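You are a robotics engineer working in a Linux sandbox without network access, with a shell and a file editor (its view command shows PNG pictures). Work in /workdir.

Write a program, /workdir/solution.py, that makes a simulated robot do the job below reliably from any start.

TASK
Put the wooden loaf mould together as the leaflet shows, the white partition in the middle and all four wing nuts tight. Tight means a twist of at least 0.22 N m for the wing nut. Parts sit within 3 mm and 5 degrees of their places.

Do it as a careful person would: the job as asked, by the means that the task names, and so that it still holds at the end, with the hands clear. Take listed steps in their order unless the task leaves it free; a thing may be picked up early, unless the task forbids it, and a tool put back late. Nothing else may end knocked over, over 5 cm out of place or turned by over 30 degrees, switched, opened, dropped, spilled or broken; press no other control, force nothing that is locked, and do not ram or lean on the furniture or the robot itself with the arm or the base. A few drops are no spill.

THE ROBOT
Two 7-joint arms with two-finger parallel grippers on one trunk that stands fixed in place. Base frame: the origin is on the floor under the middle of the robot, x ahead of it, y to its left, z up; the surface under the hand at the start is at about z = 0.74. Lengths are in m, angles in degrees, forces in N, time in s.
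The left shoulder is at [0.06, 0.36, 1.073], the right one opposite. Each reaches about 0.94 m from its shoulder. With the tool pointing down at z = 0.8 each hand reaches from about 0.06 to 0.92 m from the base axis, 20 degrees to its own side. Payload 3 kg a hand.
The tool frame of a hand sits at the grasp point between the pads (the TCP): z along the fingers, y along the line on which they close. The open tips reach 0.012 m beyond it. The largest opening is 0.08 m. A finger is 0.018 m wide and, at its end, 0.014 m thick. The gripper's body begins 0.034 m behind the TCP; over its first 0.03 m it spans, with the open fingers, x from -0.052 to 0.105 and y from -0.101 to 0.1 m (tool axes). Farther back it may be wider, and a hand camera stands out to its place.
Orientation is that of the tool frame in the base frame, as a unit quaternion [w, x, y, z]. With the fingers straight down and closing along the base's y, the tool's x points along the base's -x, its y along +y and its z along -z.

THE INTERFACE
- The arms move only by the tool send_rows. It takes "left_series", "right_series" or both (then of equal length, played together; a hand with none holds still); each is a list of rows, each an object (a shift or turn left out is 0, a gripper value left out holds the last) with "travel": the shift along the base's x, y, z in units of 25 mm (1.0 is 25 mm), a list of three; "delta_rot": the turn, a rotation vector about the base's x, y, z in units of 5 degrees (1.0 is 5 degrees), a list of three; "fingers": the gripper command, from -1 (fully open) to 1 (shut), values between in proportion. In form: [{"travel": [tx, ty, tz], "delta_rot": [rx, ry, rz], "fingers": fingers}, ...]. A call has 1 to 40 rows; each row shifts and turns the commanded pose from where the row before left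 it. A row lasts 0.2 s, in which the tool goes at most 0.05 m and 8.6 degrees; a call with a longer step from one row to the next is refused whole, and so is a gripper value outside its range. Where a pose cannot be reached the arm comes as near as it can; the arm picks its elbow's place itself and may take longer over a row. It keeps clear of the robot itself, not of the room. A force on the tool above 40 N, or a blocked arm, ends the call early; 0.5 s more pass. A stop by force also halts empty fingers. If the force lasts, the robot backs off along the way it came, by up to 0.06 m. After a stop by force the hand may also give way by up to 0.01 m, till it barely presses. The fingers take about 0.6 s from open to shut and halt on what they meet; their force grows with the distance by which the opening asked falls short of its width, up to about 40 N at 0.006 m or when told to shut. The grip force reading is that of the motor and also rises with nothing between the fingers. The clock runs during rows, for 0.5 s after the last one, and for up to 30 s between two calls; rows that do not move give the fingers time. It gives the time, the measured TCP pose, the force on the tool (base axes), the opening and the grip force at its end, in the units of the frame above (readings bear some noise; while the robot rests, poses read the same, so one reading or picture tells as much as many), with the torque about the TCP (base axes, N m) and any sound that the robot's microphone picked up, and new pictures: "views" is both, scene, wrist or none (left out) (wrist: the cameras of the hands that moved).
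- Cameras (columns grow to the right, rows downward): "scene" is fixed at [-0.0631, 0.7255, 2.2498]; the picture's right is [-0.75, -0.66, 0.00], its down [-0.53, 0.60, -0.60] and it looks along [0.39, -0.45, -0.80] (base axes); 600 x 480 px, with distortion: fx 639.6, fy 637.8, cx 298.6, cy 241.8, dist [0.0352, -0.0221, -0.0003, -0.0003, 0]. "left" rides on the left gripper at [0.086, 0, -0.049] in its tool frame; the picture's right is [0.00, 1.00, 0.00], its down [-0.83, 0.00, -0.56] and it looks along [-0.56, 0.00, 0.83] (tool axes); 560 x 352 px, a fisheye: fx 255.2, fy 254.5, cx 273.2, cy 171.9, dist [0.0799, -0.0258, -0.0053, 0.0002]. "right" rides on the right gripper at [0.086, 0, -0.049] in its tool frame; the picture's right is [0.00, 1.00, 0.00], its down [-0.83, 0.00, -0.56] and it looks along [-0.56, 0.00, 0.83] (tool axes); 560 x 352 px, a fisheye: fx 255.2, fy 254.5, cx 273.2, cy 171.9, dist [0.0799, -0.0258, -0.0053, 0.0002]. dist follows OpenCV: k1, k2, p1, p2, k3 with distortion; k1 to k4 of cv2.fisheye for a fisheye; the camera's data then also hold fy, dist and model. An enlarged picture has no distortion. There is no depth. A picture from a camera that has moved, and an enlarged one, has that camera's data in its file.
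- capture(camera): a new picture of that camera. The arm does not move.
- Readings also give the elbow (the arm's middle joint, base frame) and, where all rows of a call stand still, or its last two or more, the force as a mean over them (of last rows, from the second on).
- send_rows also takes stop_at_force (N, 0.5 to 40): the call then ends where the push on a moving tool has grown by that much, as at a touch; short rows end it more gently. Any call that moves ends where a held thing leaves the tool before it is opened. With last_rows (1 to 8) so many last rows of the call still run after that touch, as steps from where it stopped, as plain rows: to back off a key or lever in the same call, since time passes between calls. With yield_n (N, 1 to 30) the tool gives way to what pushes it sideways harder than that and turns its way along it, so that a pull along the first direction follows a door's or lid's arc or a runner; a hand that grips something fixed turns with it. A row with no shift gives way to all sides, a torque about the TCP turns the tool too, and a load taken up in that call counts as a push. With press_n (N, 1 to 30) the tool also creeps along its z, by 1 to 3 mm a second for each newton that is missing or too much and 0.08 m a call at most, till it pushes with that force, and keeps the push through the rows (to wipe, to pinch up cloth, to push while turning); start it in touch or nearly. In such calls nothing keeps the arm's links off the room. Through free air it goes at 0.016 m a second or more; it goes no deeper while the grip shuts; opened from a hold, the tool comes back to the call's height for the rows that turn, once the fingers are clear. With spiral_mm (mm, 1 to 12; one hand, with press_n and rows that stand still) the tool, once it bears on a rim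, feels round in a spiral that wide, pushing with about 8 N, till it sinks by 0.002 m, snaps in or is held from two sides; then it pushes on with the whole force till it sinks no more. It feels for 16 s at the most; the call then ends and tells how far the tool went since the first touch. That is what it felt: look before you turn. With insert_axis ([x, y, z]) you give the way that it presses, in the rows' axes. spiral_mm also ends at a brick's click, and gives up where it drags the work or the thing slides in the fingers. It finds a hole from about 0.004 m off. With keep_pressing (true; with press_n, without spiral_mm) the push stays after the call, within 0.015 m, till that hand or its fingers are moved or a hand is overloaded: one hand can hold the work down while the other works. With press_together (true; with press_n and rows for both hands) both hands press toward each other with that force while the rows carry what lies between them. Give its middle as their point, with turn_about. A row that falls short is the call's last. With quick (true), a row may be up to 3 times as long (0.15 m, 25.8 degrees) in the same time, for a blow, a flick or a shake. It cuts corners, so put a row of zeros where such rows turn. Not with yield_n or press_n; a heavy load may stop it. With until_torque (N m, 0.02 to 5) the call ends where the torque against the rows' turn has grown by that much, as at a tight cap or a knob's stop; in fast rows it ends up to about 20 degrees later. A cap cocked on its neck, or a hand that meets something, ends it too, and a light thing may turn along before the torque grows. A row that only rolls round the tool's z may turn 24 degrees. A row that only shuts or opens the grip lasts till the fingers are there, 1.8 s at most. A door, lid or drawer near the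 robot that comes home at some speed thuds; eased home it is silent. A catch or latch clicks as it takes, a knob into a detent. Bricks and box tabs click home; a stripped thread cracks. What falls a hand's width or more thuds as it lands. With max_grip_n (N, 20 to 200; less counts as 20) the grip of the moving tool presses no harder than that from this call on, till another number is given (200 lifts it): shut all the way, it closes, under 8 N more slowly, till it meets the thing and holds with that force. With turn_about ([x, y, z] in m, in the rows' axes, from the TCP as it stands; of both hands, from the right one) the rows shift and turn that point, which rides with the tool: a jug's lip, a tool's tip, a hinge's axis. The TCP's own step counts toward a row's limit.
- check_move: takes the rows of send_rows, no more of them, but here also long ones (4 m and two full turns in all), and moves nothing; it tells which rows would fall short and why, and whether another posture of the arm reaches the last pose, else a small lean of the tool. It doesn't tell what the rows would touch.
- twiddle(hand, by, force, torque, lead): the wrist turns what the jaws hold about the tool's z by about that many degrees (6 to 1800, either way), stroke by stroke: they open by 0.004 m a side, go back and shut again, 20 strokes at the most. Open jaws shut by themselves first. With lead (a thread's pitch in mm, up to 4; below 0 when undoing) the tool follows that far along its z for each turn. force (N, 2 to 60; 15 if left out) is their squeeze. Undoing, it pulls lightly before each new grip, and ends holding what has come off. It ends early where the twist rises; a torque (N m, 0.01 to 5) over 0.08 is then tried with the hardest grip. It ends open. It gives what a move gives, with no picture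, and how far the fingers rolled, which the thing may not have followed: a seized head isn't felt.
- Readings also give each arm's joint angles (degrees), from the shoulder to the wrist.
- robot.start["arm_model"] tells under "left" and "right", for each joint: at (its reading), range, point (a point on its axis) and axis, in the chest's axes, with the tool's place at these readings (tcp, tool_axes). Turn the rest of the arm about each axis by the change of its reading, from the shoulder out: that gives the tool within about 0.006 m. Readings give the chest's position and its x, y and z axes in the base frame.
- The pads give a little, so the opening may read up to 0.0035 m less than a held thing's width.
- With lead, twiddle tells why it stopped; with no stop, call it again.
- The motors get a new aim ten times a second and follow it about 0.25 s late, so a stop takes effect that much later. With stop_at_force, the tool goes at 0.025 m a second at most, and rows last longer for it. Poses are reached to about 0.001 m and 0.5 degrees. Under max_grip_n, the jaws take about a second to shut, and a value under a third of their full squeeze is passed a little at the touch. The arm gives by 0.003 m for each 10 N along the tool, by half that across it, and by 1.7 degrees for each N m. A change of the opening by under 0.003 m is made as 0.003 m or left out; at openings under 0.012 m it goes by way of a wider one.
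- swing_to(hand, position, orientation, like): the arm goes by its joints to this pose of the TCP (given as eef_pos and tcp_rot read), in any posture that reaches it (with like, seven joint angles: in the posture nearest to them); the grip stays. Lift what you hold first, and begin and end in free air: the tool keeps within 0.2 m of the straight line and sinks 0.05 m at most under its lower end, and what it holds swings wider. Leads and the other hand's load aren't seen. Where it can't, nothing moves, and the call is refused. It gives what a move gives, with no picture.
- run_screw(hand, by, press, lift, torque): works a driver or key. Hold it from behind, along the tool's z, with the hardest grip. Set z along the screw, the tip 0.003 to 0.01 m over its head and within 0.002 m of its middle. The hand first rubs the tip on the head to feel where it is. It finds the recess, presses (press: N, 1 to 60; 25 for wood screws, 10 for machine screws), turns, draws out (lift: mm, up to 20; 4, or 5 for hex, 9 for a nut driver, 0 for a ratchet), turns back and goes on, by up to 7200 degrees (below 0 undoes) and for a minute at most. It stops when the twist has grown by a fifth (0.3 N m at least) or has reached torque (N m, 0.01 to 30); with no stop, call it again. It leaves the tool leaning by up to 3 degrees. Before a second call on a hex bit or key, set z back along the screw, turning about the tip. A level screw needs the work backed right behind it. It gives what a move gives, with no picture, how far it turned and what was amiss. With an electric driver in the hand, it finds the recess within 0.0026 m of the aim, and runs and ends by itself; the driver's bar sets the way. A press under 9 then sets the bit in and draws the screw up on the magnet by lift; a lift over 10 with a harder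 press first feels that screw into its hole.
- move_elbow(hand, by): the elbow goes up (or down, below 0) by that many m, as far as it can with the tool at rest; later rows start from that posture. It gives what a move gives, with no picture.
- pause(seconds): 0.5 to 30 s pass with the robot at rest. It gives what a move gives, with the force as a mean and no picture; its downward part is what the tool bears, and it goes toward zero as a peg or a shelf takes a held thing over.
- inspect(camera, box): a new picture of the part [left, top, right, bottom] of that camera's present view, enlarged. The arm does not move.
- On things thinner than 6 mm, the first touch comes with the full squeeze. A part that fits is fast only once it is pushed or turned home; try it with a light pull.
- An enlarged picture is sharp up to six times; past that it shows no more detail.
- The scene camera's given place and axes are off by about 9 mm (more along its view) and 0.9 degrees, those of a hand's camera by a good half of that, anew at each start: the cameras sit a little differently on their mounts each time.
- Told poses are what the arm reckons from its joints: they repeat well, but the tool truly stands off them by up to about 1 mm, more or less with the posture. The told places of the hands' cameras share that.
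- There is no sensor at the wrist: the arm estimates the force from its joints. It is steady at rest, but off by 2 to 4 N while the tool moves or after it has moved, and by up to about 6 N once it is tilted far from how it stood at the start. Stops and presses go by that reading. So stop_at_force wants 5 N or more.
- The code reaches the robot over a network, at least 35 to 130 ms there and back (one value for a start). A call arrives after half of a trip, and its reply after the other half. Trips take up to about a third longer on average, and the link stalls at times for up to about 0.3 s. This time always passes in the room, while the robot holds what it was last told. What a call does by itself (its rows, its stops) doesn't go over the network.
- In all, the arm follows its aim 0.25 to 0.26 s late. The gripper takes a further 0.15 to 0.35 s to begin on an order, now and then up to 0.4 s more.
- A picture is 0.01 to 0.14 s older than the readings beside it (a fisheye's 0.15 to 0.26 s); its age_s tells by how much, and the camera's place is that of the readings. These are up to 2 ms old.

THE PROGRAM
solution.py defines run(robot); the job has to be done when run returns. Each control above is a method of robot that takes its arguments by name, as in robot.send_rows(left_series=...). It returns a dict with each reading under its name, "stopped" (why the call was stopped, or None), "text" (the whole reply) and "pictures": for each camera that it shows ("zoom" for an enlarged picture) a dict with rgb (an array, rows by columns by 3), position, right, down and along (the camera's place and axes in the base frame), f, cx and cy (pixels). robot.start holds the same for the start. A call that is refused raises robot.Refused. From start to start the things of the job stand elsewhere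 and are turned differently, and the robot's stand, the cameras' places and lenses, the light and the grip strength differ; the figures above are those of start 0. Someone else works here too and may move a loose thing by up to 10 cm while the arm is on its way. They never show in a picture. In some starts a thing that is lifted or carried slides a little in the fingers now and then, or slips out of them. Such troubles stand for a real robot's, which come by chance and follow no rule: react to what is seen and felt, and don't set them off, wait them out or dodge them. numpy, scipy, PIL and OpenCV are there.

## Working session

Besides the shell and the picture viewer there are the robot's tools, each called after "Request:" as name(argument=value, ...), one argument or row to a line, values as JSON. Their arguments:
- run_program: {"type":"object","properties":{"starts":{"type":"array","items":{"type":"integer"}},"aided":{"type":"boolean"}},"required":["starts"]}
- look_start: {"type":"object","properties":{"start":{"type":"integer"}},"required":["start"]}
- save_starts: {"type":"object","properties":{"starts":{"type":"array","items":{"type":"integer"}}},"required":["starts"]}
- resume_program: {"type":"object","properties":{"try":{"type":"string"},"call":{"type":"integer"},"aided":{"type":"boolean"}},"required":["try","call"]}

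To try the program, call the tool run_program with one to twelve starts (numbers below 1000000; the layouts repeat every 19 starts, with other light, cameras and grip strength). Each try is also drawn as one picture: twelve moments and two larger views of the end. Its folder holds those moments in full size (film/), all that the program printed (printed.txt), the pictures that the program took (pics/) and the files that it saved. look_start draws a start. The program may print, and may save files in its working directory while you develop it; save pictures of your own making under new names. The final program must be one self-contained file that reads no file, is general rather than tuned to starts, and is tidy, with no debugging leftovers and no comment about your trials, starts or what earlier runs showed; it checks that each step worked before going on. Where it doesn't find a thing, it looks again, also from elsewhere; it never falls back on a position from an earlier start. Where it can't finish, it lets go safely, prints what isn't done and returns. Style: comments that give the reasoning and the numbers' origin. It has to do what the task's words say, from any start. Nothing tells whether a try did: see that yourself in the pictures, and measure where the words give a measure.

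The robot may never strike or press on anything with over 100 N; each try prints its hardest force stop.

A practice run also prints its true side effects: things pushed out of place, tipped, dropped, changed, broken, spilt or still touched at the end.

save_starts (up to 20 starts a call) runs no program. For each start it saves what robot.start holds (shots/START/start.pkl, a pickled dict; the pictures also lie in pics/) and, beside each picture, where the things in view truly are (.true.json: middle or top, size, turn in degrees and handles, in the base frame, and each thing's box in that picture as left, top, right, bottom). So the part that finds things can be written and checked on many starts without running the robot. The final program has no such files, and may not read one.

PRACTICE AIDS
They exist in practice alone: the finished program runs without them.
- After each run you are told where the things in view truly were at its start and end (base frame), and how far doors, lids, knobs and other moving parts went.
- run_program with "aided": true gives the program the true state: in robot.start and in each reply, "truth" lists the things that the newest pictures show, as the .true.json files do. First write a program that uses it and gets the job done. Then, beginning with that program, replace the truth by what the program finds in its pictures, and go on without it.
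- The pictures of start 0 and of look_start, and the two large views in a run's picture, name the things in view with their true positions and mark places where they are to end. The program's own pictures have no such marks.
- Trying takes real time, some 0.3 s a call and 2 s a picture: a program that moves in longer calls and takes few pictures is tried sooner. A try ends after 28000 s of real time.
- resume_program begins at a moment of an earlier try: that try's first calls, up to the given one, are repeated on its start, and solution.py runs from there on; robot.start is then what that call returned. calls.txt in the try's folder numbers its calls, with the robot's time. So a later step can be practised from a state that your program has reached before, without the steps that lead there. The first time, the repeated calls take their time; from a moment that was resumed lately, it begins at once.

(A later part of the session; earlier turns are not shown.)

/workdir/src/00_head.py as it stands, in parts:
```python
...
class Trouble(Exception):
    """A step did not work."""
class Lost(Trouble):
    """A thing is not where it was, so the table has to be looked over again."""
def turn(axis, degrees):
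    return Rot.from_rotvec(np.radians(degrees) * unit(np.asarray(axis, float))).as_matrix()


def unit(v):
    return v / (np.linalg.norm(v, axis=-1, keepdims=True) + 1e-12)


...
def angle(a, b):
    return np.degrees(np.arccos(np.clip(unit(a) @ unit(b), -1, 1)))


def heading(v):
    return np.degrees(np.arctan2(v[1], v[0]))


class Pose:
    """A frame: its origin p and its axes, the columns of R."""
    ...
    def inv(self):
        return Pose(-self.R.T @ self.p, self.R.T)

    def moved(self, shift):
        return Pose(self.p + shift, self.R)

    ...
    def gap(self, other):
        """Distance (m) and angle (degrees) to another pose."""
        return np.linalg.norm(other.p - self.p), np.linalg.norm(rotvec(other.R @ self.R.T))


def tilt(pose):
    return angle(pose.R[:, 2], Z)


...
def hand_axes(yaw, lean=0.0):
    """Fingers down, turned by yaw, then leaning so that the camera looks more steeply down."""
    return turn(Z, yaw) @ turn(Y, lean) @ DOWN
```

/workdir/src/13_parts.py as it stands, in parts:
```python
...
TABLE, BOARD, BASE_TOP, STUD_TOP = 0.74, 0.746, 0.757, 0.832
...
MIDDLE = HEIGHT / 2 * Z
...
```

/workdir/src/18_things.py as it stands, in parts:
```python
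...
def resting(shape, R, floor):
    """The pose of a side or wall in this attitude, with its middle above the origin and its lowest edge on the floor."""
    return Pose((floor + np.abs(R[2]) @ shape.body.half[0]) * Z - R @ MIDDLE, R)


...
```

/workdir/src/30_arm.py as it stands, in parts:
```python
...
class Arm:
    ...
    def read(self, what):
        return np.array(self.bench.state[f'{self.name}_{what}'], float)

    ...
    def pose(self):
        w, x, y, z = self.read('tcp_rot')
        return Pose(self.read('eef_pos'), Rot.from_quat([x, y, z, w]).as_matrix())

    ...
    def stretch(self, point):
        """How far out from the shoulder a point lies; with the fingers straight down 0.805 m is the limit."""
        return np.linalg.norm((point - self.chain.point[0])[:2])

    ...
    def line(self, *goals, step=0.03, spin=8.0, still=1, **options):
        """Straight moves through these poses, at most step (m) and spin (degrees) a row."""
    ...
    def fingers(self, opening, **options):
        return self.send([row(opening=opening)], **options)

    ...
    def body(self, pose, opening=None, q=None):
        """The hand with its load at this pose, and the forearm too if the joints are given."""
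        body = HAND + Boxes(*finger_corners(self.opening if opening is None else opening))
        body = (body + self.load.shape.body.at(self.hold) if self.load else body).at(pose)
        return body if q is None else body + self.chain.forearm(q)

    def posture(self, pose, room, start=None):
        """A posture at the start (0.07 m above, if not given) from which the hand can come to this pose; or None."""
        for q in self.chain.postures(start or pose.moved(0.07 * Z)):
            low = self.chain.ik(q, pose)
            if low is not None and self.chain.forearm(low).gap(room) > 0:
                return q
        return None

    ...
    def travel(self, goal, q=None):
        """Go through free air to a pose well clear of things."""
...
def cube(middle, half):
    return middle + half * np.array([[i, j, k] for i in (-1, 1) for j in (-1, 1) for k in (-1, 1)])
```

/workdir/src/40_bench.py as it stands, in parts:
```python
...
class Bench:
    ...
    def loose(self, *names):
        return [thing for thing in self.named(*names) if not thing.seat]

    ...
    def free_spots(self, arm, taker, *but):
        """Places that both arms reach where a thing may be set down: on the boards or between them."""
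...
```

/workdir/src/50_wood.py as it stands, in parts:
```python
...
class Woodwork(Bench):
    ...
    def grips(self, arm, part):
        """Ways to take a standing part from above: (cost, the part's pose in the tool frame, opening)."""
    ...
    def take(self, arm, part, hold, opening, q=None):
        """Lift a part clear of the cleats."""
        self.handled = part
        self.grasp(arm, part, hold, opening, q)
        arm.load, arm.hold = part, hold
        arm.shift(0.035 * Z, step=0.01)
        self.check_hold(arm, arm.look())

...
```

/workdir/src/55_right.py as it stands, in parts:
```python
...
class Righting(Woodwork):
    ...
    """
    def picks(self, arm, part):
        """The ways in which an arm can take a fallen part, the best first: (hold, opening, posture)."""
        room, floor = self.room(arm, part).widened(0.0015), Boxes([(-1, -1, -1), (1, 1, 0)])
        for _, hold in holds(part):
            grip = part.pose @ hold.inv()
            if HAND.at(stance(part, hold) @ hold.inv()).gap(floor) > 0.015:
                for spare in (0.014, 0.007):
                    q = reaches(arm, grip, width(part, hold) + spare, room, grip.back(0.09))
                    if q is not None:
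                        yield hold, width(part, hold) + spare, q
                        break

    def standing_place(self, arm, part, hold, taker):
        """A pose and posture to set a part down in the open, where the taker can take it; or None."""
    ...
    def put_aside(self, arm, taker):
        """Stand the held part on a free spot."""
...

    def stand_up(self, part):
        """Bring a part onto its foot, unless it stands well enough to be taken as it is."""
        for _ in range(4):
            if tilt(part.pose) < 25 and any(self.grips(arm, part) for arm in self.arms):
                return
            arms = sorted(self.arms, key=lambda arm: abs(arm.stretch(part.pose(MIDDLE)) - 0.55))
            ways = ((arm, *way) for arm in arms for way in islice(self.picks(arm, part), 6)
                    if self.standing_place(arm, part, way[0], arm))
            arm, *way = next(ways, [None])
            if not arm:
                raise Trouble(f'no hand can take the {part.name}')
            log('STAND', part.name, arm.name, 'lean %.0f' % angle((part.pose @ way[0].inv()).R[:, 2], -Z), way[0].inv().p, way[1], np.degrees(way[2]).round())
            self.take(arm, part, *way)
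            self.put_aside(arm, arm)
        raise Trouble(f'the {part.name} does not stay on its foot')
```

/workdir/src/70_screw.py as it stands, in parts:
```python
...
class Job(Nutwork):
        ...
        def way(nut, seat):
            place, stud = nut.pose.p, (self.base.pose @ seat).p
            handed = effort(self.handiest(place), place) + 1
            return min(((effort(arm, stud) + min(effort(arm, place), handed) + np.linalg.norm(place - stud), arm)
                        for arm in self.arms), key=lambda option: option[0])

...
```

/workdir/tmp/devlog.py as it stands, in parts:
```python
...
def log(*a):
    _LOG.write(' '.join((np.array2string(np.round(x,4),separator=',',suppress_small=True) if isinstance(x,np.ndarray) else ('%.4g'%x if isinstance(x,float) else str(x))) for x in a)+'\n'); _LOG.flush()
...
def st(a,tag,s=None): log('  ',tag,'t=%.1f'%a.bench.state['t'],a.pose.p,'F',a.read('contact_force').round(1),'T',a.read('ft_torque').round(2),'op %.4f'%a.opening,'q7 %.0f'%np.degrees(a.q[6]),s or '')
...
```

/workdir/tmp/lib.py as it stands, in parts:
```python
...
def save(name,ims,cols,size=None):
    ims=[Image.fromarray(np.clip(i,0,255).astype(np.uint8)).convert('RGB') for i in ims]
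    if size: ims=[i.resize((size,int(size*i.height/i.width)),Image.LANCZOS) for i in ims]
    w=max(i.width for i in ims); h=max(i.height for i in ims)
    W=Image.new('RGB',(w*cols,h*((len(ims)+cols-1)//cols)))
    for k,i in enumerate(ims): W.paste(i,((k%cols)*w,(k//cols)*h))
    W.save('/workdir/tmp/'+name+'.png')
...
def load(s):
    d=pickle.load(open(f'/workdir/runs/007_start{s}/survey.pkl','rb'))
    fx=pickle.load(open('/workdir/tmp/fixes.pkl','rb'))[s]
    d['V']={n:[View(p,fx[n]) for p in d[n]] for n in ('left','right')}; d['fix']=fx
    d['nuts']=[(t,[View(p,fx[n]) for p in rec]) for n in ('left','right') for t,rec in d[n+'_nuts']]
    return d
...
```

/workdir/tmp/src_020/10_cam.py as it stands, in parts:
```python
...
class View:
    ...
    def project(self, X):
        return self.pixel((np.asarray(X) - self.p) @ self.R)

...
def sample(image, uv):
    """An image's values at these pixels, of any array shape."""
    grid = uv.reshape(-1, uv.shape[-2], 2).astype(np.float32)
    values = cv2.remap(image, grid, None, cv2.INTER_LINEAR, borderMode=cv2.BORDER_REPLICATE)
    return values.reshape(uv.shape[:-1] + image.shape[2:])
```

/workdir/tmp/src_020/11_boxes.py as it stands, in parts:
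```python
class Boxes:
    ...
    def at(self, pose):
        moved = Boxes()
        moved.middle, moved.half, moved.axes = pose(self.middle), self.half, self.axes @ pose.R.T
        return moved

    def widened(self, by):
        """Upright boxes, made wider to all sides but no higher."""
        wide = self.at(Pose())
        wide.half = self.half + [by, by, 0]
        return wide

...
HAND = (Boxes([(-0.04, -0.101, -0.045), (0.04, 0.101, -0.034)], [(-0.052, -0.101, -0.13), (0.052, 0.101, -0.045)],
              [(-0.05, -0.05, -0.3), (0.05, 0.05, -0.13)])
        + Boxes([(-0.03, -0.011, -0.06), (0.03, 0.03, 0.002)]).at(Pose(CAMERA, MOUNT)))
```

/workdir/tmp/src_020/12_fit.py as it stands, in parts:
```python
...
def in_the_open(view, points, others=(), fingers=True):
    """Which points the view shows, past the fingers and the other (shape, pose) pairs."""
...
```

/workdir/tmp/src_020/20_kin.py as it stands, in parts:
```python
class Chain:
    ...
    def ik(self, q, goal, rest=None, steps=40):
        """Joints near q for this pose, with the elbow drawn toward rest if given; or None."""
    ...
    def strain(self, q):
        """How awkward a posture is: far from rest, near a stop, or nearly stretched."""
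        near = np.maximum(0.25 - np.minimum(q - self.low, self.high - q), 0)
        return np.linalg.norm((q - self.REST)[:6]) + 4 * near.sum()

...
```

```bash
cd /workdir; cat src/70_screw.py; cat tmp/t53.py; cat tmp/resume.py
```

```text
TIGHT = 0.3      # N m that the twist has to read; 0.22 is asked, and the mean of the readings is good to 0.05
FREE_RUN = 1500  # degrees that a nut surely runs free: it starts 5.5 mm above its seat, and the pitch is 1 mm
FORK_HEIGHT = SIDE_TOP + 0.017  # the TCP's, with the fingertips 4.5 mm above the side


class Job(Nutwork):
    """Screwing the nuts on, and the job as a whole."""
    def touch(self, arm):
        """Lower the held nut till it bears, and leave it pressing with about 3 N; gives the hand's height.

        The force reading may jump in free air, so a touch counts only once it repeats.
        """
        height = 0
        for _ in range(4):
            stopped = arm.shift(-0.015 * Z, step=0.0015, stop_at_force=8, still=0)
            st(arm, 'touch', stopped and stopped[:20])
            was, height = height, arm.pose.p[2]
            if abs(was - height) < 0.001:
                break
        arm.shift(-0.001 * Z)
        st(arm, 'pressed')
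        return arm.pose.p[2]

    def find_stud(self, view, guess, others):
        """The place of a stud's top at the guess's height, or None."""
        fits = [fit(STUD, Pose(guess + [x, y, 0]), [view], (0.0015, 0.0008, 0.0004),
                    (0.002, 0.002, 0.0001, 0.01, 0.01, 0.01), others)
                for x, y in product(np.arange(-2, 3) * 0.0025, repeat=2)]
        pose, support, count = max(fits, key=lambda f: f[1] * min(f[2], 20))
        log('   stud', (pose.p - guess) * 1000, support, count, sorted([round(f[1], 2) for f in fits if np.linalg.norm(f[0].p - pose.p) > 0.001])[-2:])
        keep('stud', view, STUD, pose)
        return pose.p if support > 0.3 else None

    def onto_stud(self, arm, seat):
        """Set the held nut onto its stud; False if it has to be gripped anew.

        It is first stood on the side, behind the stud. That levels it, tells the hand's height with the nut
        on the wood, and shows nut and stud on one plane, where a single picture gives the way between them.
        """
        for _ in range(3):
            endward = unit(seat.p * X)
            beside = seat.moved(-0.026 * endward)
            yaws = heading(self.base.pose.R @ -endward) + np.array([0, 25, -25, 45, -45])
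            if not self.stand_over(arm, (self.base.pose @ beside).p + arm.hold.p[2] * Z, 0.035, 215, yaws):
                raise Trouble('the hand has no room to turn at a stud')
            self.refit_mould([arm.look()], arm)
            arm.line(Pose((self.base.pose @ beside).p - arm.aim.R @ arm.hold.p + 0.008 * Z, arm.aim.R), step=0.012)
            on_wood = self.touch(arm)
            arm.rest()
            view = arm.zoom(cube((self.base.pose @ seat.toward(beside, 0.6)).p + 0.008 * Z, 0.024))
            clear = self.check_nut_hold(arm, view)
            nut, hand = arm.pose @ arm.hold, arm.pose
            top = self.find_stud(view, np.r_[(self.base.pose @ seat).p[:2], nut.p[2] + STUD_TOP - SIDE_TOP], [(NUT, nut)])
            arm.shift(0.015 * Z, step=0.008, still=0)
            # Off the hand's axis or aslant, the nut would bind as the hand rolls.
            if not clear or tilt(nut) > 5 or np.linalg.norm(arm.hold.p[:2]) > 0.0025:
                break
            if top is not None:
                over = hand.moved((top - nut.p) * [1, 1, 0] + 0.013 * Z)
                arm.line(over, step=0.012)
                arm.aim = arm.aim.toward(arm.pose, 0.4)
                arm.line(over)
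                log('   over err', (arm.pose.p - over.p) * 1000)
                # The stud stands 9 mm above the wood, and its end goes 3.5 mm into a nut that is centred.
                arm.load.seat = seat  # should it slip now, the stud is the first place to look for it
                height = self.touch(arm) - on_wood
                log('   height %.1f' % (height * 1000))
                if 0.002 < height < 0.0073:
                    return True
                arm.shift(0.012 * Z, step=0.006, still=0)
                arm.load.seat = None
        arm.shift(0.03 * Z)
        return False

    def screw_on(self, arm, nut, seat):
        """Take an upright nut by its tips, set it onto a stud and give it its first half turn, if the wrist has room."""
        room = self.room(arm, nut).widened(0.0015)
        nut.pose = self.settled(flat(*nut.pose(TIPS).mean(0)[:2], nut.pose.p[2], heading(nut.pose.R[:, 0])))
        grips = [(pose, arm.posture(pose, room)) for pose, inset in tip_grips(nut, room, [0]) if inset > 4]
        grips = [(pose, q) for pose, q in grips if q is not None]
        if not grips:
            return self.turn_over(arm, nut, arm)
        if not self.pinch(arm, nut, *min(grips, key=lambda g: arm.chain.strain(g[1]) + 0.1 * abs(g[1][6] - arm.q[6]))):
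            return
        if not self.onto_stud(arm, seat):
            return self.set_down(arm, arm)
        held = arm.pose @ arm.hold
        self.place_mould(self.base.pose.moved((held.p - (self.base.pose @ seat).p) * [1, 1, 0]))
        arm.load, nut.wound = None, min(self.roll_room(arm, arm.aim, arm.q)[1], 180)
        arm.send(arm.roll_rows(nut.wound, 12) + [row()], until_torque=0.5)
        st(arm, 'rolled on %d' % nut.wound, self.state['stopped'])
        self.let_go(arm, NUT_OPENING, 0.025 * Z)

    def twist(self, arm):
        """The torque against the hand's clockwise turn: a mean, since a reading under load is 0.08 N m off."""
        readings = []
        for _ in range(2):
            arm.rest()
            readings.append(arm.read('ft_torque')[2])
        log('      twist', np.array(readings), 'q7 %.0f' % np.degrees(arm.q[6]), arm.read('contact_force'), arm.opening)
        return np.mean(readings)

    def pull_tight(self, arm, most):
        """Turn on in small steps, by at most so many degrees, and open; True if the nut has taken the twist."""
        loaded = 0
        for step in range(int(min(most, 60) / 5)):
            arm.send(arm.roll_rows(5))
            loaded = self.twist(arm)
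            if loaded > TIGHT + 0.13 or (step > 4 and loaded < 0.1):  # the reading's zero is up to 0.1 N m off
                break
        arm.fingers(NUT_OPENING)
        return loaded - self.twist(arm) > TIGHT

    def straddle(self, arm, nut):
        """See that a nut sits on its stud, and bring the fingers down round it; gives the heading of its wings."""
        yaws = heading(-arm.aim.R[:, 0]) + np.arange(0, 360, 90)
        if not self.stand_over(arm, np.r_[nut.pose.p[:2], FORK_HEIGHT], 0.035, 215, yaws):
            raise Trouble('the hand has no room to turn at a stud')
        place = nut.pose.p + max(0.0055 - nut.wound / 360000, 0) * Z
        pose = self.look_round(arm, place + NUT_MIDDLE, [flat(*place, yaw) for yaw in range(0, 180, 20)])
        if not pose or tilt(pose) > 15:
            nut.seat = None
            raise Lost('a nut is not on its stud')
        self.place_mould(self.base.pose.moved((pose(0.008 * Z) - nut.pose.p) * [1, 1, 0]))
        arm.fingers(NUT_OPENING + 0.005)
        over = Pose([*nut.pose.p[:2], arm.aim.p[2]], arm.aim.R)
        if arm.line(over, over.moved((FORK_HEIGHT - over.p[2]) * Z), step=0.005, stop_at_force=10):
            raise Lost('the fingers met something on the way to a stud')
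        return heading(pose.R[:, 0])

    def wind(self, arm, nut, wings):
        """Wind a nut down and tight, by half turns; this ends early if the fingers don't get its boss.

        The fingers shut on the boss, with the wings standing out between them. So the pads' edges drive the
        wings, where a grip on their tips would slip at 0.1 N m.
        """
        for _ in range(18):  # it takes about thirteen
            back, on = self.roll_room(arm, arm.aim, arm.q)
            last = on - np.clip(on - back - 200, 0, 25)  # some room is kept for the last pull
            start = last - 200 + (heading(arm.aim.R[:, 0]) - wings - last + 200) % 180
            arm.send(arm.roll_rows(start) + [row((FORK_HEIGHT - arm.aim.p[2]) * Z), row(opening=0)])
            st(arm, 'grip %d..%d' % (start, last))
            if not 0.0095 < arm.opening < 0.0155:  # the boss tapers from 15 to 12 mm, and the pads give a little
                return
            wings = heading(arm.aim.R[:, 0])
            rows = arm.roll_rows(last - start, 18 if nut.wound + last - start < FREE_RUN else 6)
            stopped = arm.send([row(-0.0005 * Z)] + rows, until_torque=0.3)  # down by half a turn's pitch
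            st(arm, 'stroke %d' % nut.wound, stopped and stopped[:60])
            if stopped:
                nut.tight = self.pull_tight(arm, self.roll_room(arm, arm.aim, arm.q)[1])
            else:
                arm.fingers(NUT_OPENING)
            nut.wound += (wings - heading(arm.aim.R[:, 0]) + 60) % 360 - 60
            if nut.tight:
                return
            wings = heading(arm.aim.R[:, 0]) + (10 if stopped else 0)  # under load the wings lag

    def tighten(self, arm, nut):
        for _ in range(3):
            self.wind(arm, nut, self.straddle(arm, nut))
            self.let_go(arm, NUT_OPENING, 0.035 * Z)
            if nut.tight:
                log('TIGHT', nut.wound / 360, self.state['t'])
                keep('done', arm.zoom(cube(nut.pose(NUT_MIDDLE), 0.025)), NUT, Pose())
                return
        raise Trouble('a nut does not draw tight')

    def handiest(self, point):
        """The arm that works most easily at a point."""
        return min(self.arms, key=lambda arm: effort(arm, point))

    def put_nut(self):
        """Pair the loose nuts with the free studs and the arms, and put on the easiest of them."""
        nuts, seats = self.loose('nut'), self.free_seats('nut')
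        if not nuts:
            raise Lost('a nut was not found')

        def way(nut, seat):
            place, stud = nut.pose.p, (self.base.pose @ seat).p
            handed = effort(self.handiest(place), place) + 1
            return min(((effort(arm, stud) + min(effort(arm, place), handed) + np.linalg.norm(place - stud), arm)
                        for arm in self.arms), key=lambda option: option[0])

        order = min(permutations(seats), key=lambda order: sum(way(*pair)[0] for pair in zip(nuts, order)))
        nut, seat = min(zip(nuts, order), key=lambda pair: (pair[0].support < 0.14, way(*pair)[0]))  # doubtful ones last
        taker = way(nut, seat)[1]
        log('NUT', nut.pose.p, seat.p, taker.name, self.state['t'])
        for _ in range(8):
            arm = taker if effort(taker, nut.pose.p) < 1 else self.handiest(nut.pose.p)
            self.study(arm, nut)
            if arm is taker and tilt(nut.pose) < 10:
                self.screw_on(arm, nut, seat)
            else:
                self.turn_over(arm, nut, taker)
            if nut.seat:
                return self.tighten(taker, nut)
        raise Trouble('a nut does not go onto its stud')

    def free_hands(self):
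        """After a step has failed: put down what a hand holds, and lift the hand clear."""
        for arm in self.arms:
            if arm.load:
                arm.load.seat = None
                arm.shift(max(0.86 - (arm.pose @ arm.hold).p[2], 0) * Z, step=0.015)
                try:
                    self.set_down(arm, arm) if arm.load.name == 'nut' else self.put_aside(arm, arm)
                except (Trouble, self.robot.Refused):
                    if arm.load:  # with no way to a free spot, it is stood on whatever lies beneath it
                        arm.shift((TABLE - arm.aim.p[2]) * Z, step=0.005, stop_at_force=8)
            if arm.load or arm.pose.p[2] < 0.9:
                self.let_go(arm)

    def missing(self):
        """What is still to do, in words."""
        wood = 6 - len(self.seated(*WOOD))
        nuts = 4 - sum(nut.tight for nut in self.seated('nut'))
        return [f'{count} {what}' for count, what in ((wood, 'wooden parts not in place'), (nuts, 'nuts not tight')) if count]

    def carry_on(self):
        """Look the table over, and do the wooden parts in the leaflet's order or, if they are all in place, the nuts."""
        self.survey()
        if self.loose(*WOOD):
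            for name in ('side', 'end wall', 'partition'):
                while self.loose(name):
                    for part in self.loose(name):
                        self.stand_up(part)
                    self.put_next(name)
                    if name == 'side':
                        self.draw_near()
            checkpoint(self, 'walls')
            return
        checkpoint(self, 'nuts%d' % self.surveys)
        for nut in self.seated('nut'):
            if not nut.tight:
                self.tighten(self.handiest(nut.pose.p), nut)
        while self.free_seats('nut'):
            self.put_nut()


def effort(arm, point):
    """How hard it is for an arm to work at a point, fingers down; above 1 is out of its easy reach."""
    far = arm.stretch(point)
    return abs(far - 0.55) + 100 * max(far - FARTHEST + 0.01, NEAREST - 0.02 - far, 0)


def run(robot):
    job = Job(robot)
    for _ in range(14):
        try:
            job.free_hands()
            job.carry_on()
        except (Trouble, robot.Refused) as trouble:
            log(traceback.format_exc())
            log(guard(job))
            print(f'{trouble}; looking again')
        if not job.missing():
            break
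    try:
        job.free_hands()
        for arm in job.arms:
            job.park(arm)
    except (Trouble, robot.Refused) as trouble:
        print(trouble)
    print('not done: ' + ', '.join(job.missing()) if job.missing() else 'the mould is put together')
exec(open('/workdir/tmp/t43.py').read().split("if __name__")[0])
# offline: parts lying flat at random places; plan both steps
rng=np.random.default_rng(int(sys.argv[1]) if len(sys.argv)>1 else 0)
def world(s,name):
    j=assembled(s); j.handled=None
    if name=='side':
        W=things_of(s); j.things=[t for t in j.things if t.name in('board','leaflet','base')]+[t for t in W if t.name in('end wall','partition')]
        t=Thing('side',SIDE,None); t.seat=SEATS['side'][rng.integers(2)]; j.things.append(t); j.place_mould(j.base.pose)
    else: j.things=[t for t in j.things if t.name!='partition']
    j.things+=[Nut(p+R@NUT_MIDDLE) for p,R in P[s]]
    return j
def drop(j,name):
    shape=SIDE if name=='side' else WALL
    for _ in range(1000):
        b=j.named('board')[rng.integers(2)]; t=rng.uniform(0,0.8)
        c=b.pose.p*(1-t)+j.base.pose.p*t+rng.normal(size=3)*0.04
        on=(np.abs(b.pose.inv()(c)[:2])<BOARD_HALF).all()
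        pose=flat(*c[:2],0,rng.uniform(0,360))@resting(shape,turn(X,rng.choice([90,-90])),BOARD if on else TABLE)
        part=Thing(name,shape,pose)
        if part.body.gap(j.room(j.arms[0]))>-1e-4: return part
def plan(j,part):
    arms = sorted(j.arms, key=lambda arm: abs(arm.stretch(part.pose(MIDDLE)) - 0.55))
    for arm in arms:
        for way in islice(j.picks(arm,part),6):
            f=j.standing_place(arm,part,way[0],arm)
            if f: return arm,way,f
if __name__=='__main__':
  for s in STARTS:
    for name in ('partition','side'):
        j=world(s,name); part=drop(j,name)
        if not part: continue
        j.things.append(part); msg='%d %s gap %.3f'%(s,name,part.body.gap(j.mould().body.at(j.base.pose),0.2))
        for k in range(2):
            t0=time.time(); r=plan(j,part)
            if not r: msg+=' | NONE picks %s %.0fs'%([len(list(j.picks(a,part))) for a in j.arms],time.time()-t0); break
            arm,(hold,op,q),(place,q2)=r
            ln=lambda p:angle((p@hold.inv()).R[:,2],-Z)*np.sign((p@hold.inv()).R[2,0])
            msg+=' | %s lean %.0f->%.0f at %s str %.1f %.1f d %.2f %.0fs'%(arm.name[0],ln(part.pose),ln(place),(hold.inv().p*1000).round(),arm.chain.strain(q),arm.chain.strain(q2),np.linalg.norm((place(MIDDLE)-part.pose(MIDDLE))[:2]),time.time()-t0)
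            part.pose=place
        LOG(msg)
class Shim:
    def __init__(self,robot,start): self.__dict__['r']=robot; self.__dict__['start']=start
    def __getattr__(self,n): return getattr(self.r,n)
def restore(cls,robot,path):
    d=pickle.load(open(path,'rb')); kinds=[BASE,SIDE,WALL]+BOARDS+[NUT,LUMP]
    now=robot.start
    j=cls(Shim(robot,d['start'])); j.state=now; j.points,j.surveys,j.drawn=d['points'],d['surveys'],d['drawn']
    for a,(fix,parked) in zip(j.arms,d['arms']): a.fix,a.parked,a.aim=fix,parked,a.pose
    for name,k,p,R,seat,nut in d['things']:
        t=Nut(p) if name=='nut' else Thing(name,None,None)
        t.shape,t.pose=kinds[k] if isinstance(k,int) else Shape(1,[k[0][0]-k[1][0],k[0][0]+k[1][0]]),Pose(p,R)
        t.seat=None if seat is None else Pose() if seat==0 else SEATS[name][seat-1]
        if nut: t.support,t.wound,t.tight=nut
        j.things.append(t)
    return j
```

```bash
cd /workdir; cat tmp/t43.py | head -60; cat tmp/lib.py; (time python3 tmp/t53.py 0) 2>&1 | tail -45
```

```text
exec(open('/workdir/tmp/lib.py').read())
LOG=log
M=[]
def log(*a): M.append(a)
P=pickle.load(open('/workdir/tmp/nutposes2.pkl','rb'))
def assembled(s):
    j=Job.__new__(Job); Woodwork.__init__(j,FakeRobot(start(s))); j.duds=[]
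    W=things_of(s); j.things=[t for t in W if t.name in('board','leaflet','base')]; j.base.seat=Pose()
    for n in ('side','end wall','partition'):
        for seat in SEATS[n]:
            t=Thing(n,SIDE if n=='side' else WALL,None); t.seat=seat; j.things.append(t)
    j.place_mould(j.base.pose)
    for a in j.arms: put(a,a.chain.postures(Pose([0.33,0.52*a.sign,1.08],hand_axes(25*a.sign)))[0])
    return j
if __name__=='__main__':
  for s in STARTS:
    j=assembled(s); nuts=[]
    for p,R in P[s]:
        n=Nut(p); n.shape,n.pose=NUT,j.settled(Pose(p,R)); n.d=(n.pose.p-p)[2]*1000; nuts.append(n)
    j.things+=nuts
    for n in nuts:
        a=j.handiest(n.pose.p); t0=time.time(); M.clear()
        msg='%d tilt %.0f settle %.1f far %.2f'%(s,tilt(n.pose),n.d,a.stretch(n.pose.p))
        try:
            pose,q,w=j.turning_grip(a,n); t1=time.time()
            was=a.q; put(a,q,w); a.load,a.hold=n,pose.inv()@n.pose
            try:
                p2,q2=j.resting_place(a,a)
                LOG(msg,M[0][0],M[0][1],'w %.0f'%(w*1000),'-> tilt %.0f dist %.2f strain %.1f'%(tilt(p2@a.hold),np.linalg.norm(p2.p-pose.p),a.chain.strain(q2)),'%.1f %.1fs'%(t1-t0,time.time()-t1))
            finally: a.load=None; put(a,was)
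        except Trouble as e: LOG(msg,'TROUBLE',e,M[:1],'%.1fs'%(time.time()-t0))
import glob,pickle,time,sys
from PIL import Image
for f in sorted(glob.glob('/workdir/src/[0-9]*.py')): exec(compile(open(f).read(),f,'exec'))
def log(*a): print(*[(np.array2string(np.round(x,4),separator=',',suppress_small=True) if isinstance(x,np.ndarray) else ('%.4g'%x if isinstance(x,float) else x)) for x in a])
def save(name,ims,cols,size=None):
    ims=[Image.fromarray(np.clip(i,0,255).astype(np.uint8)).convert('RGB') for i in ims]
    if size: ims=[i.resize((size,int(size*i.height/i.width)),Image.LANCZOS) for i in ims]
    w=max(i.width for i in ims); h=max(i.height for i in ims)
    W=Image.new('RGB',(w*cols,h*((len(ims)+cols-1)//cols)))
    for k,i in enumerate(ims): W.paste(i,((k%cols)*w,(k//cols)*h))
    W.save('/workdir/tmp/'+name+'.png')
def rect(view,pose,hx,hy,res):
    xs=np.arange(-hx,hx,res)+res/2; ys=np.arange(-hy,hy,res)+res/2
    G=np.stack([*np.meshgrid(xs,-ys),np.zeros((len(ys),len(xs)))],-1)
    uv=view.project(pose(G)).astype(np.float32)
    return cv2.remap(view.rgb,uv[...,0],uv[...,1],cv2.INTER_CUBIC)
STARTS=[0,2,5,6,8,9,10,11,12,14,18]
def load(s):
    d=pickle.load(open(f'/workdir/runs/007_start{s}/survey.pkl','rb'))
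    fx=pickle.load(open('/workdir/tmp/fixes.pkl','rb'))[s]
    d['V']={n:[View(p,fx[n]) for p in d[n]] for n in ('left','right')}; d['fix']=fx
    d['nuts']=[(t,[View(p,fx[n]) for p in rec]) for n in ('left','right') for t,rec in d[n+'_nuts']]
    return d
def uv_(r,fix=np.zeros(6)): return View(r[0],fix,r[1],r[2])
def draw(view,shape,pose,k=1,others=(),fingers=True,img=None,col=(0,255,0)):
    if img is None: img=cv2.resize(view.rgb,None,fx=k,fy=k,interpolation=cv2.INTER_CUBIC)
    P,Tn=shape.seen_from(pose.inv()(view.p)); P=pose(P); P=P[in_the_open(view,P,others,fingers)]
    for u in view.project(P): cv2.circle(img,(int(((u[0]+.5)*k-.5)*16),int(((u[1]+.5)*k-.5)*16)),20,col,-1,cv2.LINE_AA,4)
    return img
import json
def truth(s):
    tr=json.load(open(f'/workdir/shots/{s%19}/pics/000_scene.true.json')); return tr if isinstance(tr,list) else tr['things']
def start(s): return pickle.load(open(f'/workdir/shots/{s}/start.pkl','rb'))
def chains(s):
    st=start(s); return {n:Chain(st['arm_model'][n],np.array(st['chest position'])) for n in ('left','right')}
def things_of(s):
    o=[]
    for name,k,p,R in pickle.load(open('/workdir/tmp/worlds.pkl','rb'))[s]:
        sh=([BASE,SIDE,WALL]+BOARDS)[k] if name!='leaflet' else Shape(1,[k[0][0]-k[1][0],k[0][0]+k[1][0]])
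        o.append(Thing(name,sh,Pose(p,R)))
    return o
def st(*a,**k): pass
def keep(*a,**k): pass
exec(open('/workdir/tmp/resume.py').read())
class FakeRobot:
    class Refused(Exception): pass
    def __init__(self,start): self.start=dict(start)
def offline(path,cls=None):
    d=pickle.load(open(path,'rb')); return restore(cls or Job,FakeRobot(d['start']),path)
def put(arm,q,opening=0.08):
    p=arm.chain.fk(q)[0]; s=arm.bench.state; x,y,z,w=Rot.from_matrix(p.R).as_quat()
    s[arm.name+'_eef_pos']=p.p; s[arm.name+'_tcp_rot']=[w,x,y,z]; s[arm.name+'_joint angles']=np.degrees(q); s[arm.name+'_opening']=opening; arm.aim=p
def dump(*a): pass
0 partition gap 0.064 | r lean 36->-54 at [ 30. -11.  33.] str 1.9 1.4 d 0.03 2s | r lean -42->48 at [15.  0. 56.] str 2.2 1.2 d 0.05 0s
0 side gap 0.028 | NONE picks [0, 0] 1s
2 partition gap 0.041 | r lean 36->-54 at [ 30. -11.  33.] str 2.1 1.0 d 0.06 0s | r lean -42->48 at [15.  0. 56.] str 2.7 0.9 d 0.00 0s
5 partition gap 0.044 | NONE picks [0, 0] 0s
5 side gap 0.012 | NONE picks [0, 0] 0s
6 partition gap 0.099 | l lean 48->-42 at [ 15. -11.  33.] str 1.6 1.3 d 0.03 2s | l lean 42->-48 at [15.  0. 59.] str 2.0 1.2 d 0.00 0s
6 side gap 0.010 | l lean 24->-66 at [-0.  4. 33.] str 1.0 2.0 d 0.03 0s | l lean -66->24 at [-0.  0. 56.] str 1.9 1.0 d 0.00 0s
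8 partition gap 0.066 | r lean 36->-54 at [ 30. -11.  33.] str 1.3 1.1 d 0.07 2s | r lean -42->48 at [15.  0. 56.] str 1.9 1.0 d 0.00 0s
8 side gap 0.059 | NONE picks [0, 0] 1s
9 partition gap 0.026 | r lean 36->-54 at [-30. -11.  33.] str 2.0 1.6 d 0.04 1s | r lean -42->48 at [-15.  -0.  56.] str 2.0 1.4 d 0.03 0s
9 side gap 0.044 | NONE picks [0, 0] 1s
10 partition gap 0.059 | NONE picks [0, 0] 1s
10 side gap 0.059 | l lean 36->-54 at [ 15. -12.  33.] str 2.5 0.9 d 0.13 0s | l lean -66->24 at [15.  0. 56.] str 2.4 0.5 d 0.00 0s
11 partition gap 0.051 | NONE picks [0, 0] 1s
11 side gap 0.019 | l lean 24->-66 at [-0.  4. 33.] str 2.1 1.1 d 0.10 1s | l lean -78->12 at [-0.  0. 55.] str 2.7 0.6 d 0.08 3s
12 partition gap 0.072 | NONE picks [0, 0] 0s
12 side gap 0.026 | NONE picks [0, 0] 1s
14 partition gap 0.148 | r lean 48->-42 at [15. 11. 33.] str 2.3 0.9 d 0.05 0s | r lean -42->48 at [15.  0. 56.] str 1.7 1.0 d 0.00 0s
14 side gap 0.063 | r lean 36->-54 at [-30. -12.  33.] str 1.5 1.2 d 0.10 1s | r lean -66->24 at [ 0. -0. 56.] str 2.5 0.5 d 0.07 0s
18 partition gap 0.050 | l lean -24->66 at [  0. -11.  33.] str 1.2 2.2 d 0.09 0s | l lean -42->48 at [-15.  -0.  56.] str 2.3 1.6 d 0.00 0s

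real	0m22.537s
user	0m22.604s
sys	0m0.076s
```

```bash
cd /workdir; ls runs/021_start48 | head -80; ls runs/021_start48/film; grep -n -B3 -A12 'Traceback' runs/021_start48/log.txt | cut -c1-200 | head -70
```

```text
calls.txt
film
film.png
k001_refit.jpg
k002_hold.jpg
k003_refit.jpg
k004_hold.jpg
k005_hold.jpg
k006_refit.jpg
k007_refit.jpg
k008_hold.jpg
k009_hold.jpg
k010_refit.jpg
k011_refit.jpg
k012_hold.jpg
k013_hold.jpg
k014_refit.jpg
k015_refit.jpg
k016_groove.jpg
k017_refit.jpg
k018_groove.jpg
k019_refit.jpg
k020_hold.jpg
k021_hold.jpg
k022_refit.jpg
k023_refit.jpg
k024_groove.jpg
k025_refit.jpg
k026_groove.jpg
k027_refit.jpg
k028_hold.jpg
log.txt
pics
printed.txt
solution.py
survey1.pkl
survey2.pkl
survey3.pkl
00_0s.png
01_23s.png
02_40s.png
03_70s.png
04_119s.png
05_153s.png
06_185s.png
07_250s.png
08_296s.png
09_370s.png
10_435s.png
11_527s.png
22-   shut t=132.3 [0.4635,0.1381,0.7976] F [-1.9, 0.1,-0.2] T [-0.17,-0.23,-0.04] op 0.0241 q7 -86 
23-   hold [ 0.436 , 0.0941,-1.4614] [ 0.06,-0.25,-0.07] 0.8314 28 op 0.0241 1
24-   [k002]
25:Traceback (most recent call last):
26-  File "solution.py", line 1993, in run
27-    job.carry_on()
28-    ~~~~~~~~~~~~^^
29-  File "solution.py", line 1969, in carry_on
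30-    self.put_next(name)
31-    ~~~~~~~~~~~~~^^^^^^
32-  File "solution.py", line 1272, in put_next
33-    self.put_side(arm, seat) if name == 'side' else self.put_wall(arm, seat, place)
34-    ~~~~~~~~~~~~~^^^^^^^^^^^
35-  File "solution.py", line 1366, in put_side
36-    arm.travel(next((pose for pose in stands if arm.stretch(pose.p) < FARTHEST and arm.chain.postures(pose)
37-    ~~~~~~~~~~^^^^^^^^^^^^^^^^^^^^^^^^^^^^^^^^^^^^^^^^^^^^^^^^^^^^^^^^^^^^^^^^^^^^^^^^^^^^^^^^^^^^^^^^^^^^^
--
145-   shut t=428.1 [ 0.609 ,-0.439 , 0.7993] F [0. ,0. ,0.4] T [ 0.  ,-0.15, 0.12] op 0.0098 q7 -198 
146-   hold [ 0.0979,-0.0514, 0.0805] [-0.06,-0.4 , 0.01] 0.8142 48 op 0.0098 1
147-   [k028]
148:Traceback (most recent call last):
149-  File "solution.py", line 1993, in run
150-    job.carry_on()
151-    ~~~~~~~~~~~~^^
152-  File "solution.py", line 1969, in carry_on
153-    self.put_next(name)
154-    ~~~~~~~~~~~~~^^^^^^
155-  File "solution.py", line 1272, in put_next
156-    self.put_side(arm, seat) if name == 'side' else self.put_wall(arm, seat, place)
157-                                                    ~~~~~~~~~~~~~^^^^^^^^^^^^^^^^^^
158-  File "solution.py", line 1386, in put_wall
159-    arm.travel((place @ arm.hold.inv()).moved((HEIGHT + 0.024) * Z + aside))
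160-    ~~~~~~~~~~^^^^^^^^^^^^^^^^^^^^^^^^^^^^^^^^^^^^^^^^^^^^^^^^^^^^^^^^^^^^^^
--
186-found leaflet [ 0.8792,-0.0883, 0.8293] -90.31 1
187-found board [0.5753,0.2591,0.74  ] -0.1875 0.7115
188-found board [ 0.5871,-0.358 , 0.74  ] -12.88 0.6483
189:Traceback (most recent call last):
190-  File "solution.py", line 1993, in run
191-    job.carry_on()
192-    ~~~~~~~~~~~~^^
193-  File "solution.py", line 1965, in carry_on
194-    self.survey()
195-    ~~~~~~~~~~~^^
196-  File "solution.py", line 1153, in survey
197-    self.find_parts(views)
198-    ~~~~~~~~~~~~~~~^^^^^^^
199-  File "solution.py", line 1564, in find_parts
200-    super().find_parts(views)
201-    ~~~~~~~~~~~~~~~~~~^^^^^^^
```

View /workdir/start0/pics/000_scene.png

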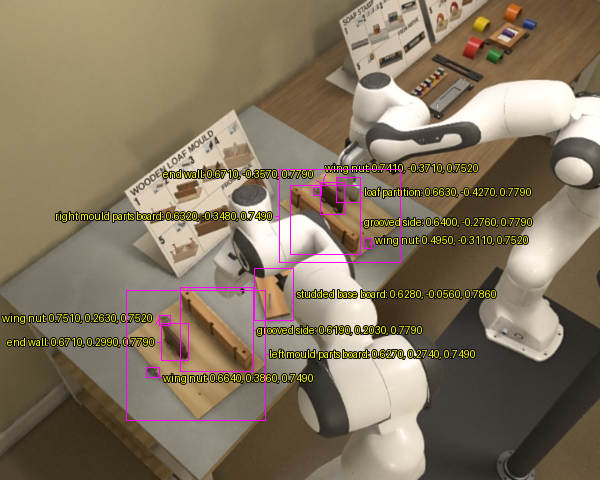

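```bash
cd /workdir; cat > tmp/t54.py <<'E'
exec(open('/workdir/tmp/lib.py').read())
ims=[]
for s in [0,2,5,6,8,9,10,11,12,14,18]:
    d=load(s); V=d['V']['left']+d['V']['right']
    xs=np.arange(1.05,0.15,-0.004); ys=np.arange(0.75,-0.75,-0.004)
    G=np.stack([*np.meshgrid(xs,ys,indexing='ij'),np.full((len(xs),len(ys)),TABLE)],-1)
    best=np.zeros(G.shape[:2]); img=np.zeros(G.shape,np.uint8)
    for v in V:
        w=unit(v.p-G)[...,2]*in_the_open(v,G.reshape(-1,3)).reshape(G.shape[:2])
        c=sample(v.rgb,v.project(G)); m=w>best; img[m]=c[m]; best[m]=w[m]
    for x in (0.3,0.4): img[int((1.05-x)/0.004),::3]=(255,0,0)
    for y in (-0.6,0.6): img[::3,int((0.75-y)/0.004)]=(255,0,0)
    ims.append(img)
save('tops',ims,3)
E
python3 tmp/t54.py
```

```text
(no output)
```

View /workdir/tmp/tops.png

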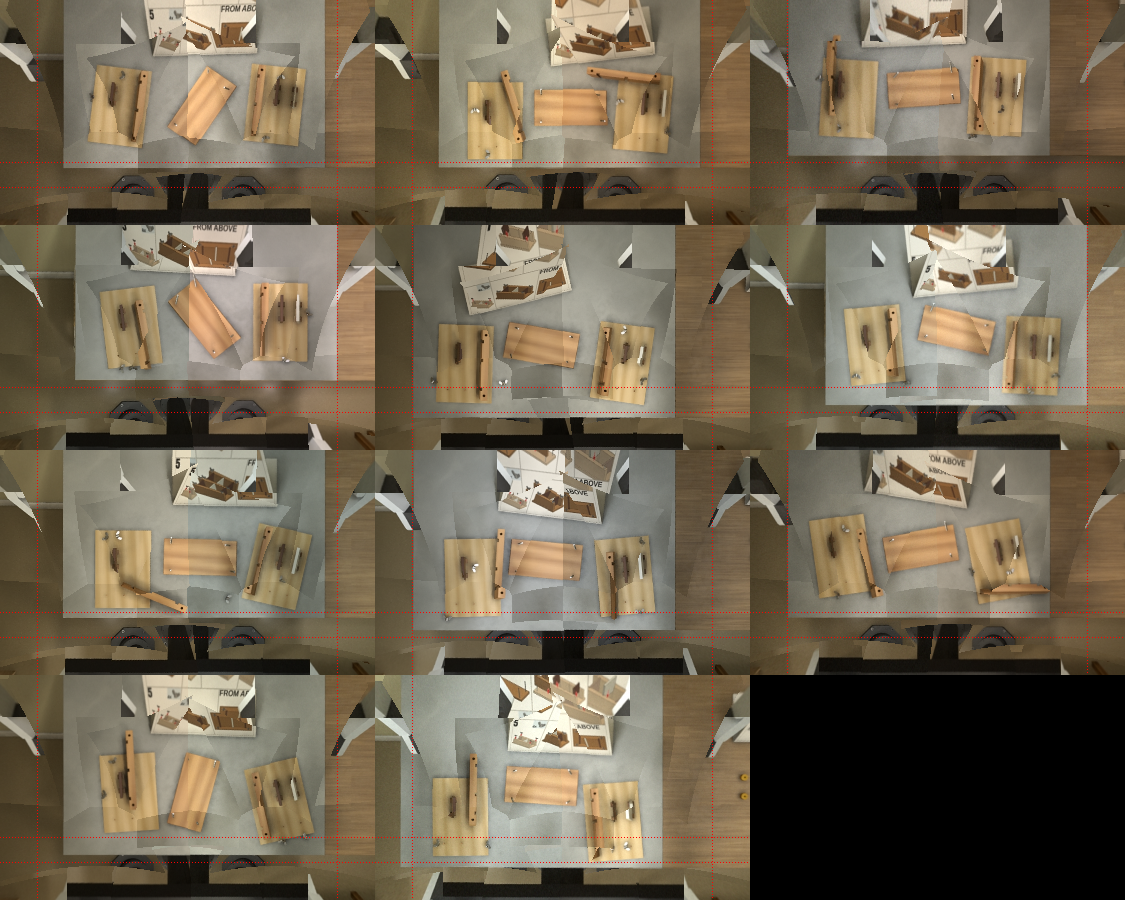

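```bash
cd /workdir; cp -r src tmp/src_021b; python3 - <<'E'
p='src/55_right.py'; s=open(p).read()
old=s[s.index("    def stand_up(self, part):"):]
new='''    def slides(self, part):
        """Level shifts that meet nothing and bring a fallen part to where it can be taken, the shortest first."""
        nuts, middle = self.loose('nut'), part.pose(MIDDLE)
        ways = [part.pose.R[:, 0], part.pose.R[:, 2]]
        along = max(ways, key=lambda way: np.linalg.norm(way[:2]))
        lying = turn(Z, heading(along) + (0 if along is ways[0] else 90)) @ turn(X, 90)
        for arm in sorted(self.arms, key=lambda arm: abs(arm.stretch(middle) - 0.55)):
            room, raised = self.room(arm, part, *nuts), part.body.at(Pose(0.003 * Z))
            need = min(raised.gap(room), 0.001) - 0.001
            for spot in sorted(self.free_spots(arm, arm, part), key=lambda spot: np.linalg.norm(spot - middle)):
                shift = (spot - middle) * [1, 1, 0]
                far = np.linalg.norm(shift)
                if 0.015 < far < 0.25 and all(raised.at(Pose(t * shift)).gap(room) > need
                                              for t in np.linspace(0, 1, int(far / 0.01) + 2)):
                    was, part.pose = part.pose, resting(part.shape, lying, 0).moved(spot)
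                    taken = any(next(self.picks(one, part, 0.006), None) for one in self.arms)
                    part.pose = was
                    if taken:
                        yield arm, shift

    def press_on(self, arm, part, shift):
        """A hand pose and posture with the shut fingertips on a part's upper face, clear all along the shift; or None."""
        room, half = self.room(arm, part), part.shape.body.half[0]
        face = part.pose(MIDDLE + np.sign(part.pose.R[2, 1]) * half[1] * Y)
        for lean in (0, 15, -15, 30, -30, 45, -45):
            found = []
            for yaw in range(0, 360, 30):
                R = hand_axes(yaw, lean)
                hand = Pose(face - R @ [-0.009 * np.sign(lean), 0, 0.0124], R)
                poses = [hand.moved(t * shift + up * Z) for t, up in ((0, 0.05), (0, 0), (0.3, 0), (0.6, 0), (1, 0), (1, 0.05))]
                if all(arm.body(pose, 0).gap(room) > 0.002 for pose in poses) and HAND.at(hand).gap(part.body) > 0.003:
                    q = arm.posture(hand, room)
                    end = None if q is None else arm.chain.ik(q, hand.moved(shift))
                    if end is not None:
                        found.append((max(arm.chain.strain(q), arm.chain.strain(end)), hand, q))
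            if found and min(f[0] for f in found) < 2.8:
                return min(found, key=lambda f: f[0])[1:]
        return None

    def slide_out(self, part):
        """Press the fingertips onto a part that no hand can take where it lies, and slide it into the open."""
        for arm, shift in self.slides(part):
            found = self.press_on(arm, part, shift)
            if found:
                hand, q = found
                log('SLIDE', part.name, arm.name, shift, 'lean %.0f' % angle(hand.R[:, 2], -Z), np.degrees(q).round())
                arm.travel(hand.moved(0.07 * Z), q)
                arm.fingers(0)
                arm.line(hand.moved(0.02 * Z), step=0.02, still=0)
                arm.line(hand.moved(-0.012 * Z), step=0.003, stop_at_force=7)
                st(arm, 'on it %.1f' % ((arm.pose.p - hand.p)[2] * 1000))
                arm.shift(shift, step=0.005, press_n=12, insert_axis=[0, 0, -1])
                st(arm, 'slid', self.state['stopped'])
                arm.shift(0.06 * Z, step=0.02)
                part.pose = part.pose.moved(shift)
                raise Lost(f'the {part.name} has been slid into the open')
        raise Trouble(f'no hand can take the {part.name}')

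    def stand_up(self, part):
        """Bring a part onto its foot, unless it stands well enough to be taken as it is."""
        for _ in range(4):
            if tilt(part.pose) < 25 and any(self.grips(arm, part) for arm in self.arms):
                return
            arms = sorted(self.arms, key=lambda arm: abs(arm.stretch(part.pose(MIDDLE)) - 0.55))
            ways = ((arm, *way) for arm in arms for way in islice(self.picks(arm, part), 6)
                    if self.standing_place(arm, part, way[0], arm))
            arm, *way = next(ways, [None])
            if not arm:
                self.slide_out(part)
            log('STAND', part.name, arm.name, 'lean %.0f' % angle((part.pose @ way[0].inv()).R[:, 2], -Z), way[0].inv().p, way[1], np.degrees(way[2]).round())
            self.take(arm, part, *way)
            self.put_aside(arm, arm)
        raise Trouble(f'the {part.name} does not stay on its foot')
'''
s=s.replace(old,new)
s=s.replace('''    def picks(self, arm, part):''','''    def picks(self, arm, part, margin=0.0015):''').replace("room, floor = self.room(arm, part).widened(0.0015)","room, floor = self.room(arm, part).widened(margin)")
open(p,'w').write(s)
p='tmp/t53.py'; s=open(p).read()
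s=s.replace("""            if not r: msg+=' | NONE picks %s %.0fs'%([len(list(j.picks(a,part))) for a in j.arms],time.time()-t0); break
""","""            if not r:
                msg+=' | NONE picks %s %.0fs'%([len(list(j.picks(a,part))) for a in j.arms],time.time()-t0); n=0
                for arm,shift in j.slides(part):
                    n+=1; f=j.press_on(arm,part,shift)
                    if f: msg+=' SLIDE %s %s lean %.0f n %d'%(arm.name,shift.round(2),angle(f[0].R[:,2],-Z),n); break
                else: msg+=' NO SLIDE %d'%n; BAD.append(sketch(j,part))
                msg+=' %.0fs'%(time.time()-t0); break
""").replace("if __name__=='__main__':","""BAD=[]
def sketch(j,part):
    img=np.full((250,400,3),255,np.uint8)
    for t in j.things:
        b=t.body
        for m,h,a in zip(b.middle,b.half,b.axes):
            c=m+cube(0*X,h)@a; uv=np.stack([(0.6-c[:,1])/0.003,(1.0-c[:,0])/0.003],1)
            cv2.polylines(img,[cv2.convexHull(np.int32(uv))],True,(255,0,0) if t is part else (0,0,255) if t.name=='nut' else (0,0,0),1)
    return img
if __name__=='__main__':""")+"  if BAD: save('bad',BAD,3)\n"
open(p,'w').write(s)
E
(time python3 tmp/t53.py 0) 2>&1 | grep -E 'NONE|real'
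```

```text
0 side gap 0.028 | NONE picks [0, 0] 1s NO SLIDE 0 1s
5 partition gap 0.044 | NONE picks [0, 0] 1s SLIDE left [-0.01  0.03 -0.  ] lean 0 n 1 1s
5 side gap 0.012 | NONE picks [0, 0] 1s NO SLIDE 0 1s
8 side gap 0.059 | NONE picks [0, 0] 0s SLIDE right [ 0.06  0.01 -0.  ] lean 0 n 1 1s
9 side gap 0.044 | NONE picks [0, 0] 1s SLIDE right [-0.05  0.   -0.  ] lean 0 n 1 1s
10 partition gap 0.059 | NONE picks [0, 0] 0s SLIDE right [ 0.04 -0.01 -0.  ] lean 0 n 1 2s
11 partition gap 0.051 | NONE picks [0, 0] 0s SLIDE right [-0.04 -0.01 -0.  ] lean 0 n 1 1s
12 partition gap 0.072 | NONE picks [0, 0] 1s SLIDE right [-0.04 -0.03 -0.  ] lean 0 n 1 1s
12 side gap 0.026 | NONE picks [0, 0] 1s SLIDE right [-0.13 -0.02 -0.  ] lean 0 n 1 1s
real	0m29.382s
```

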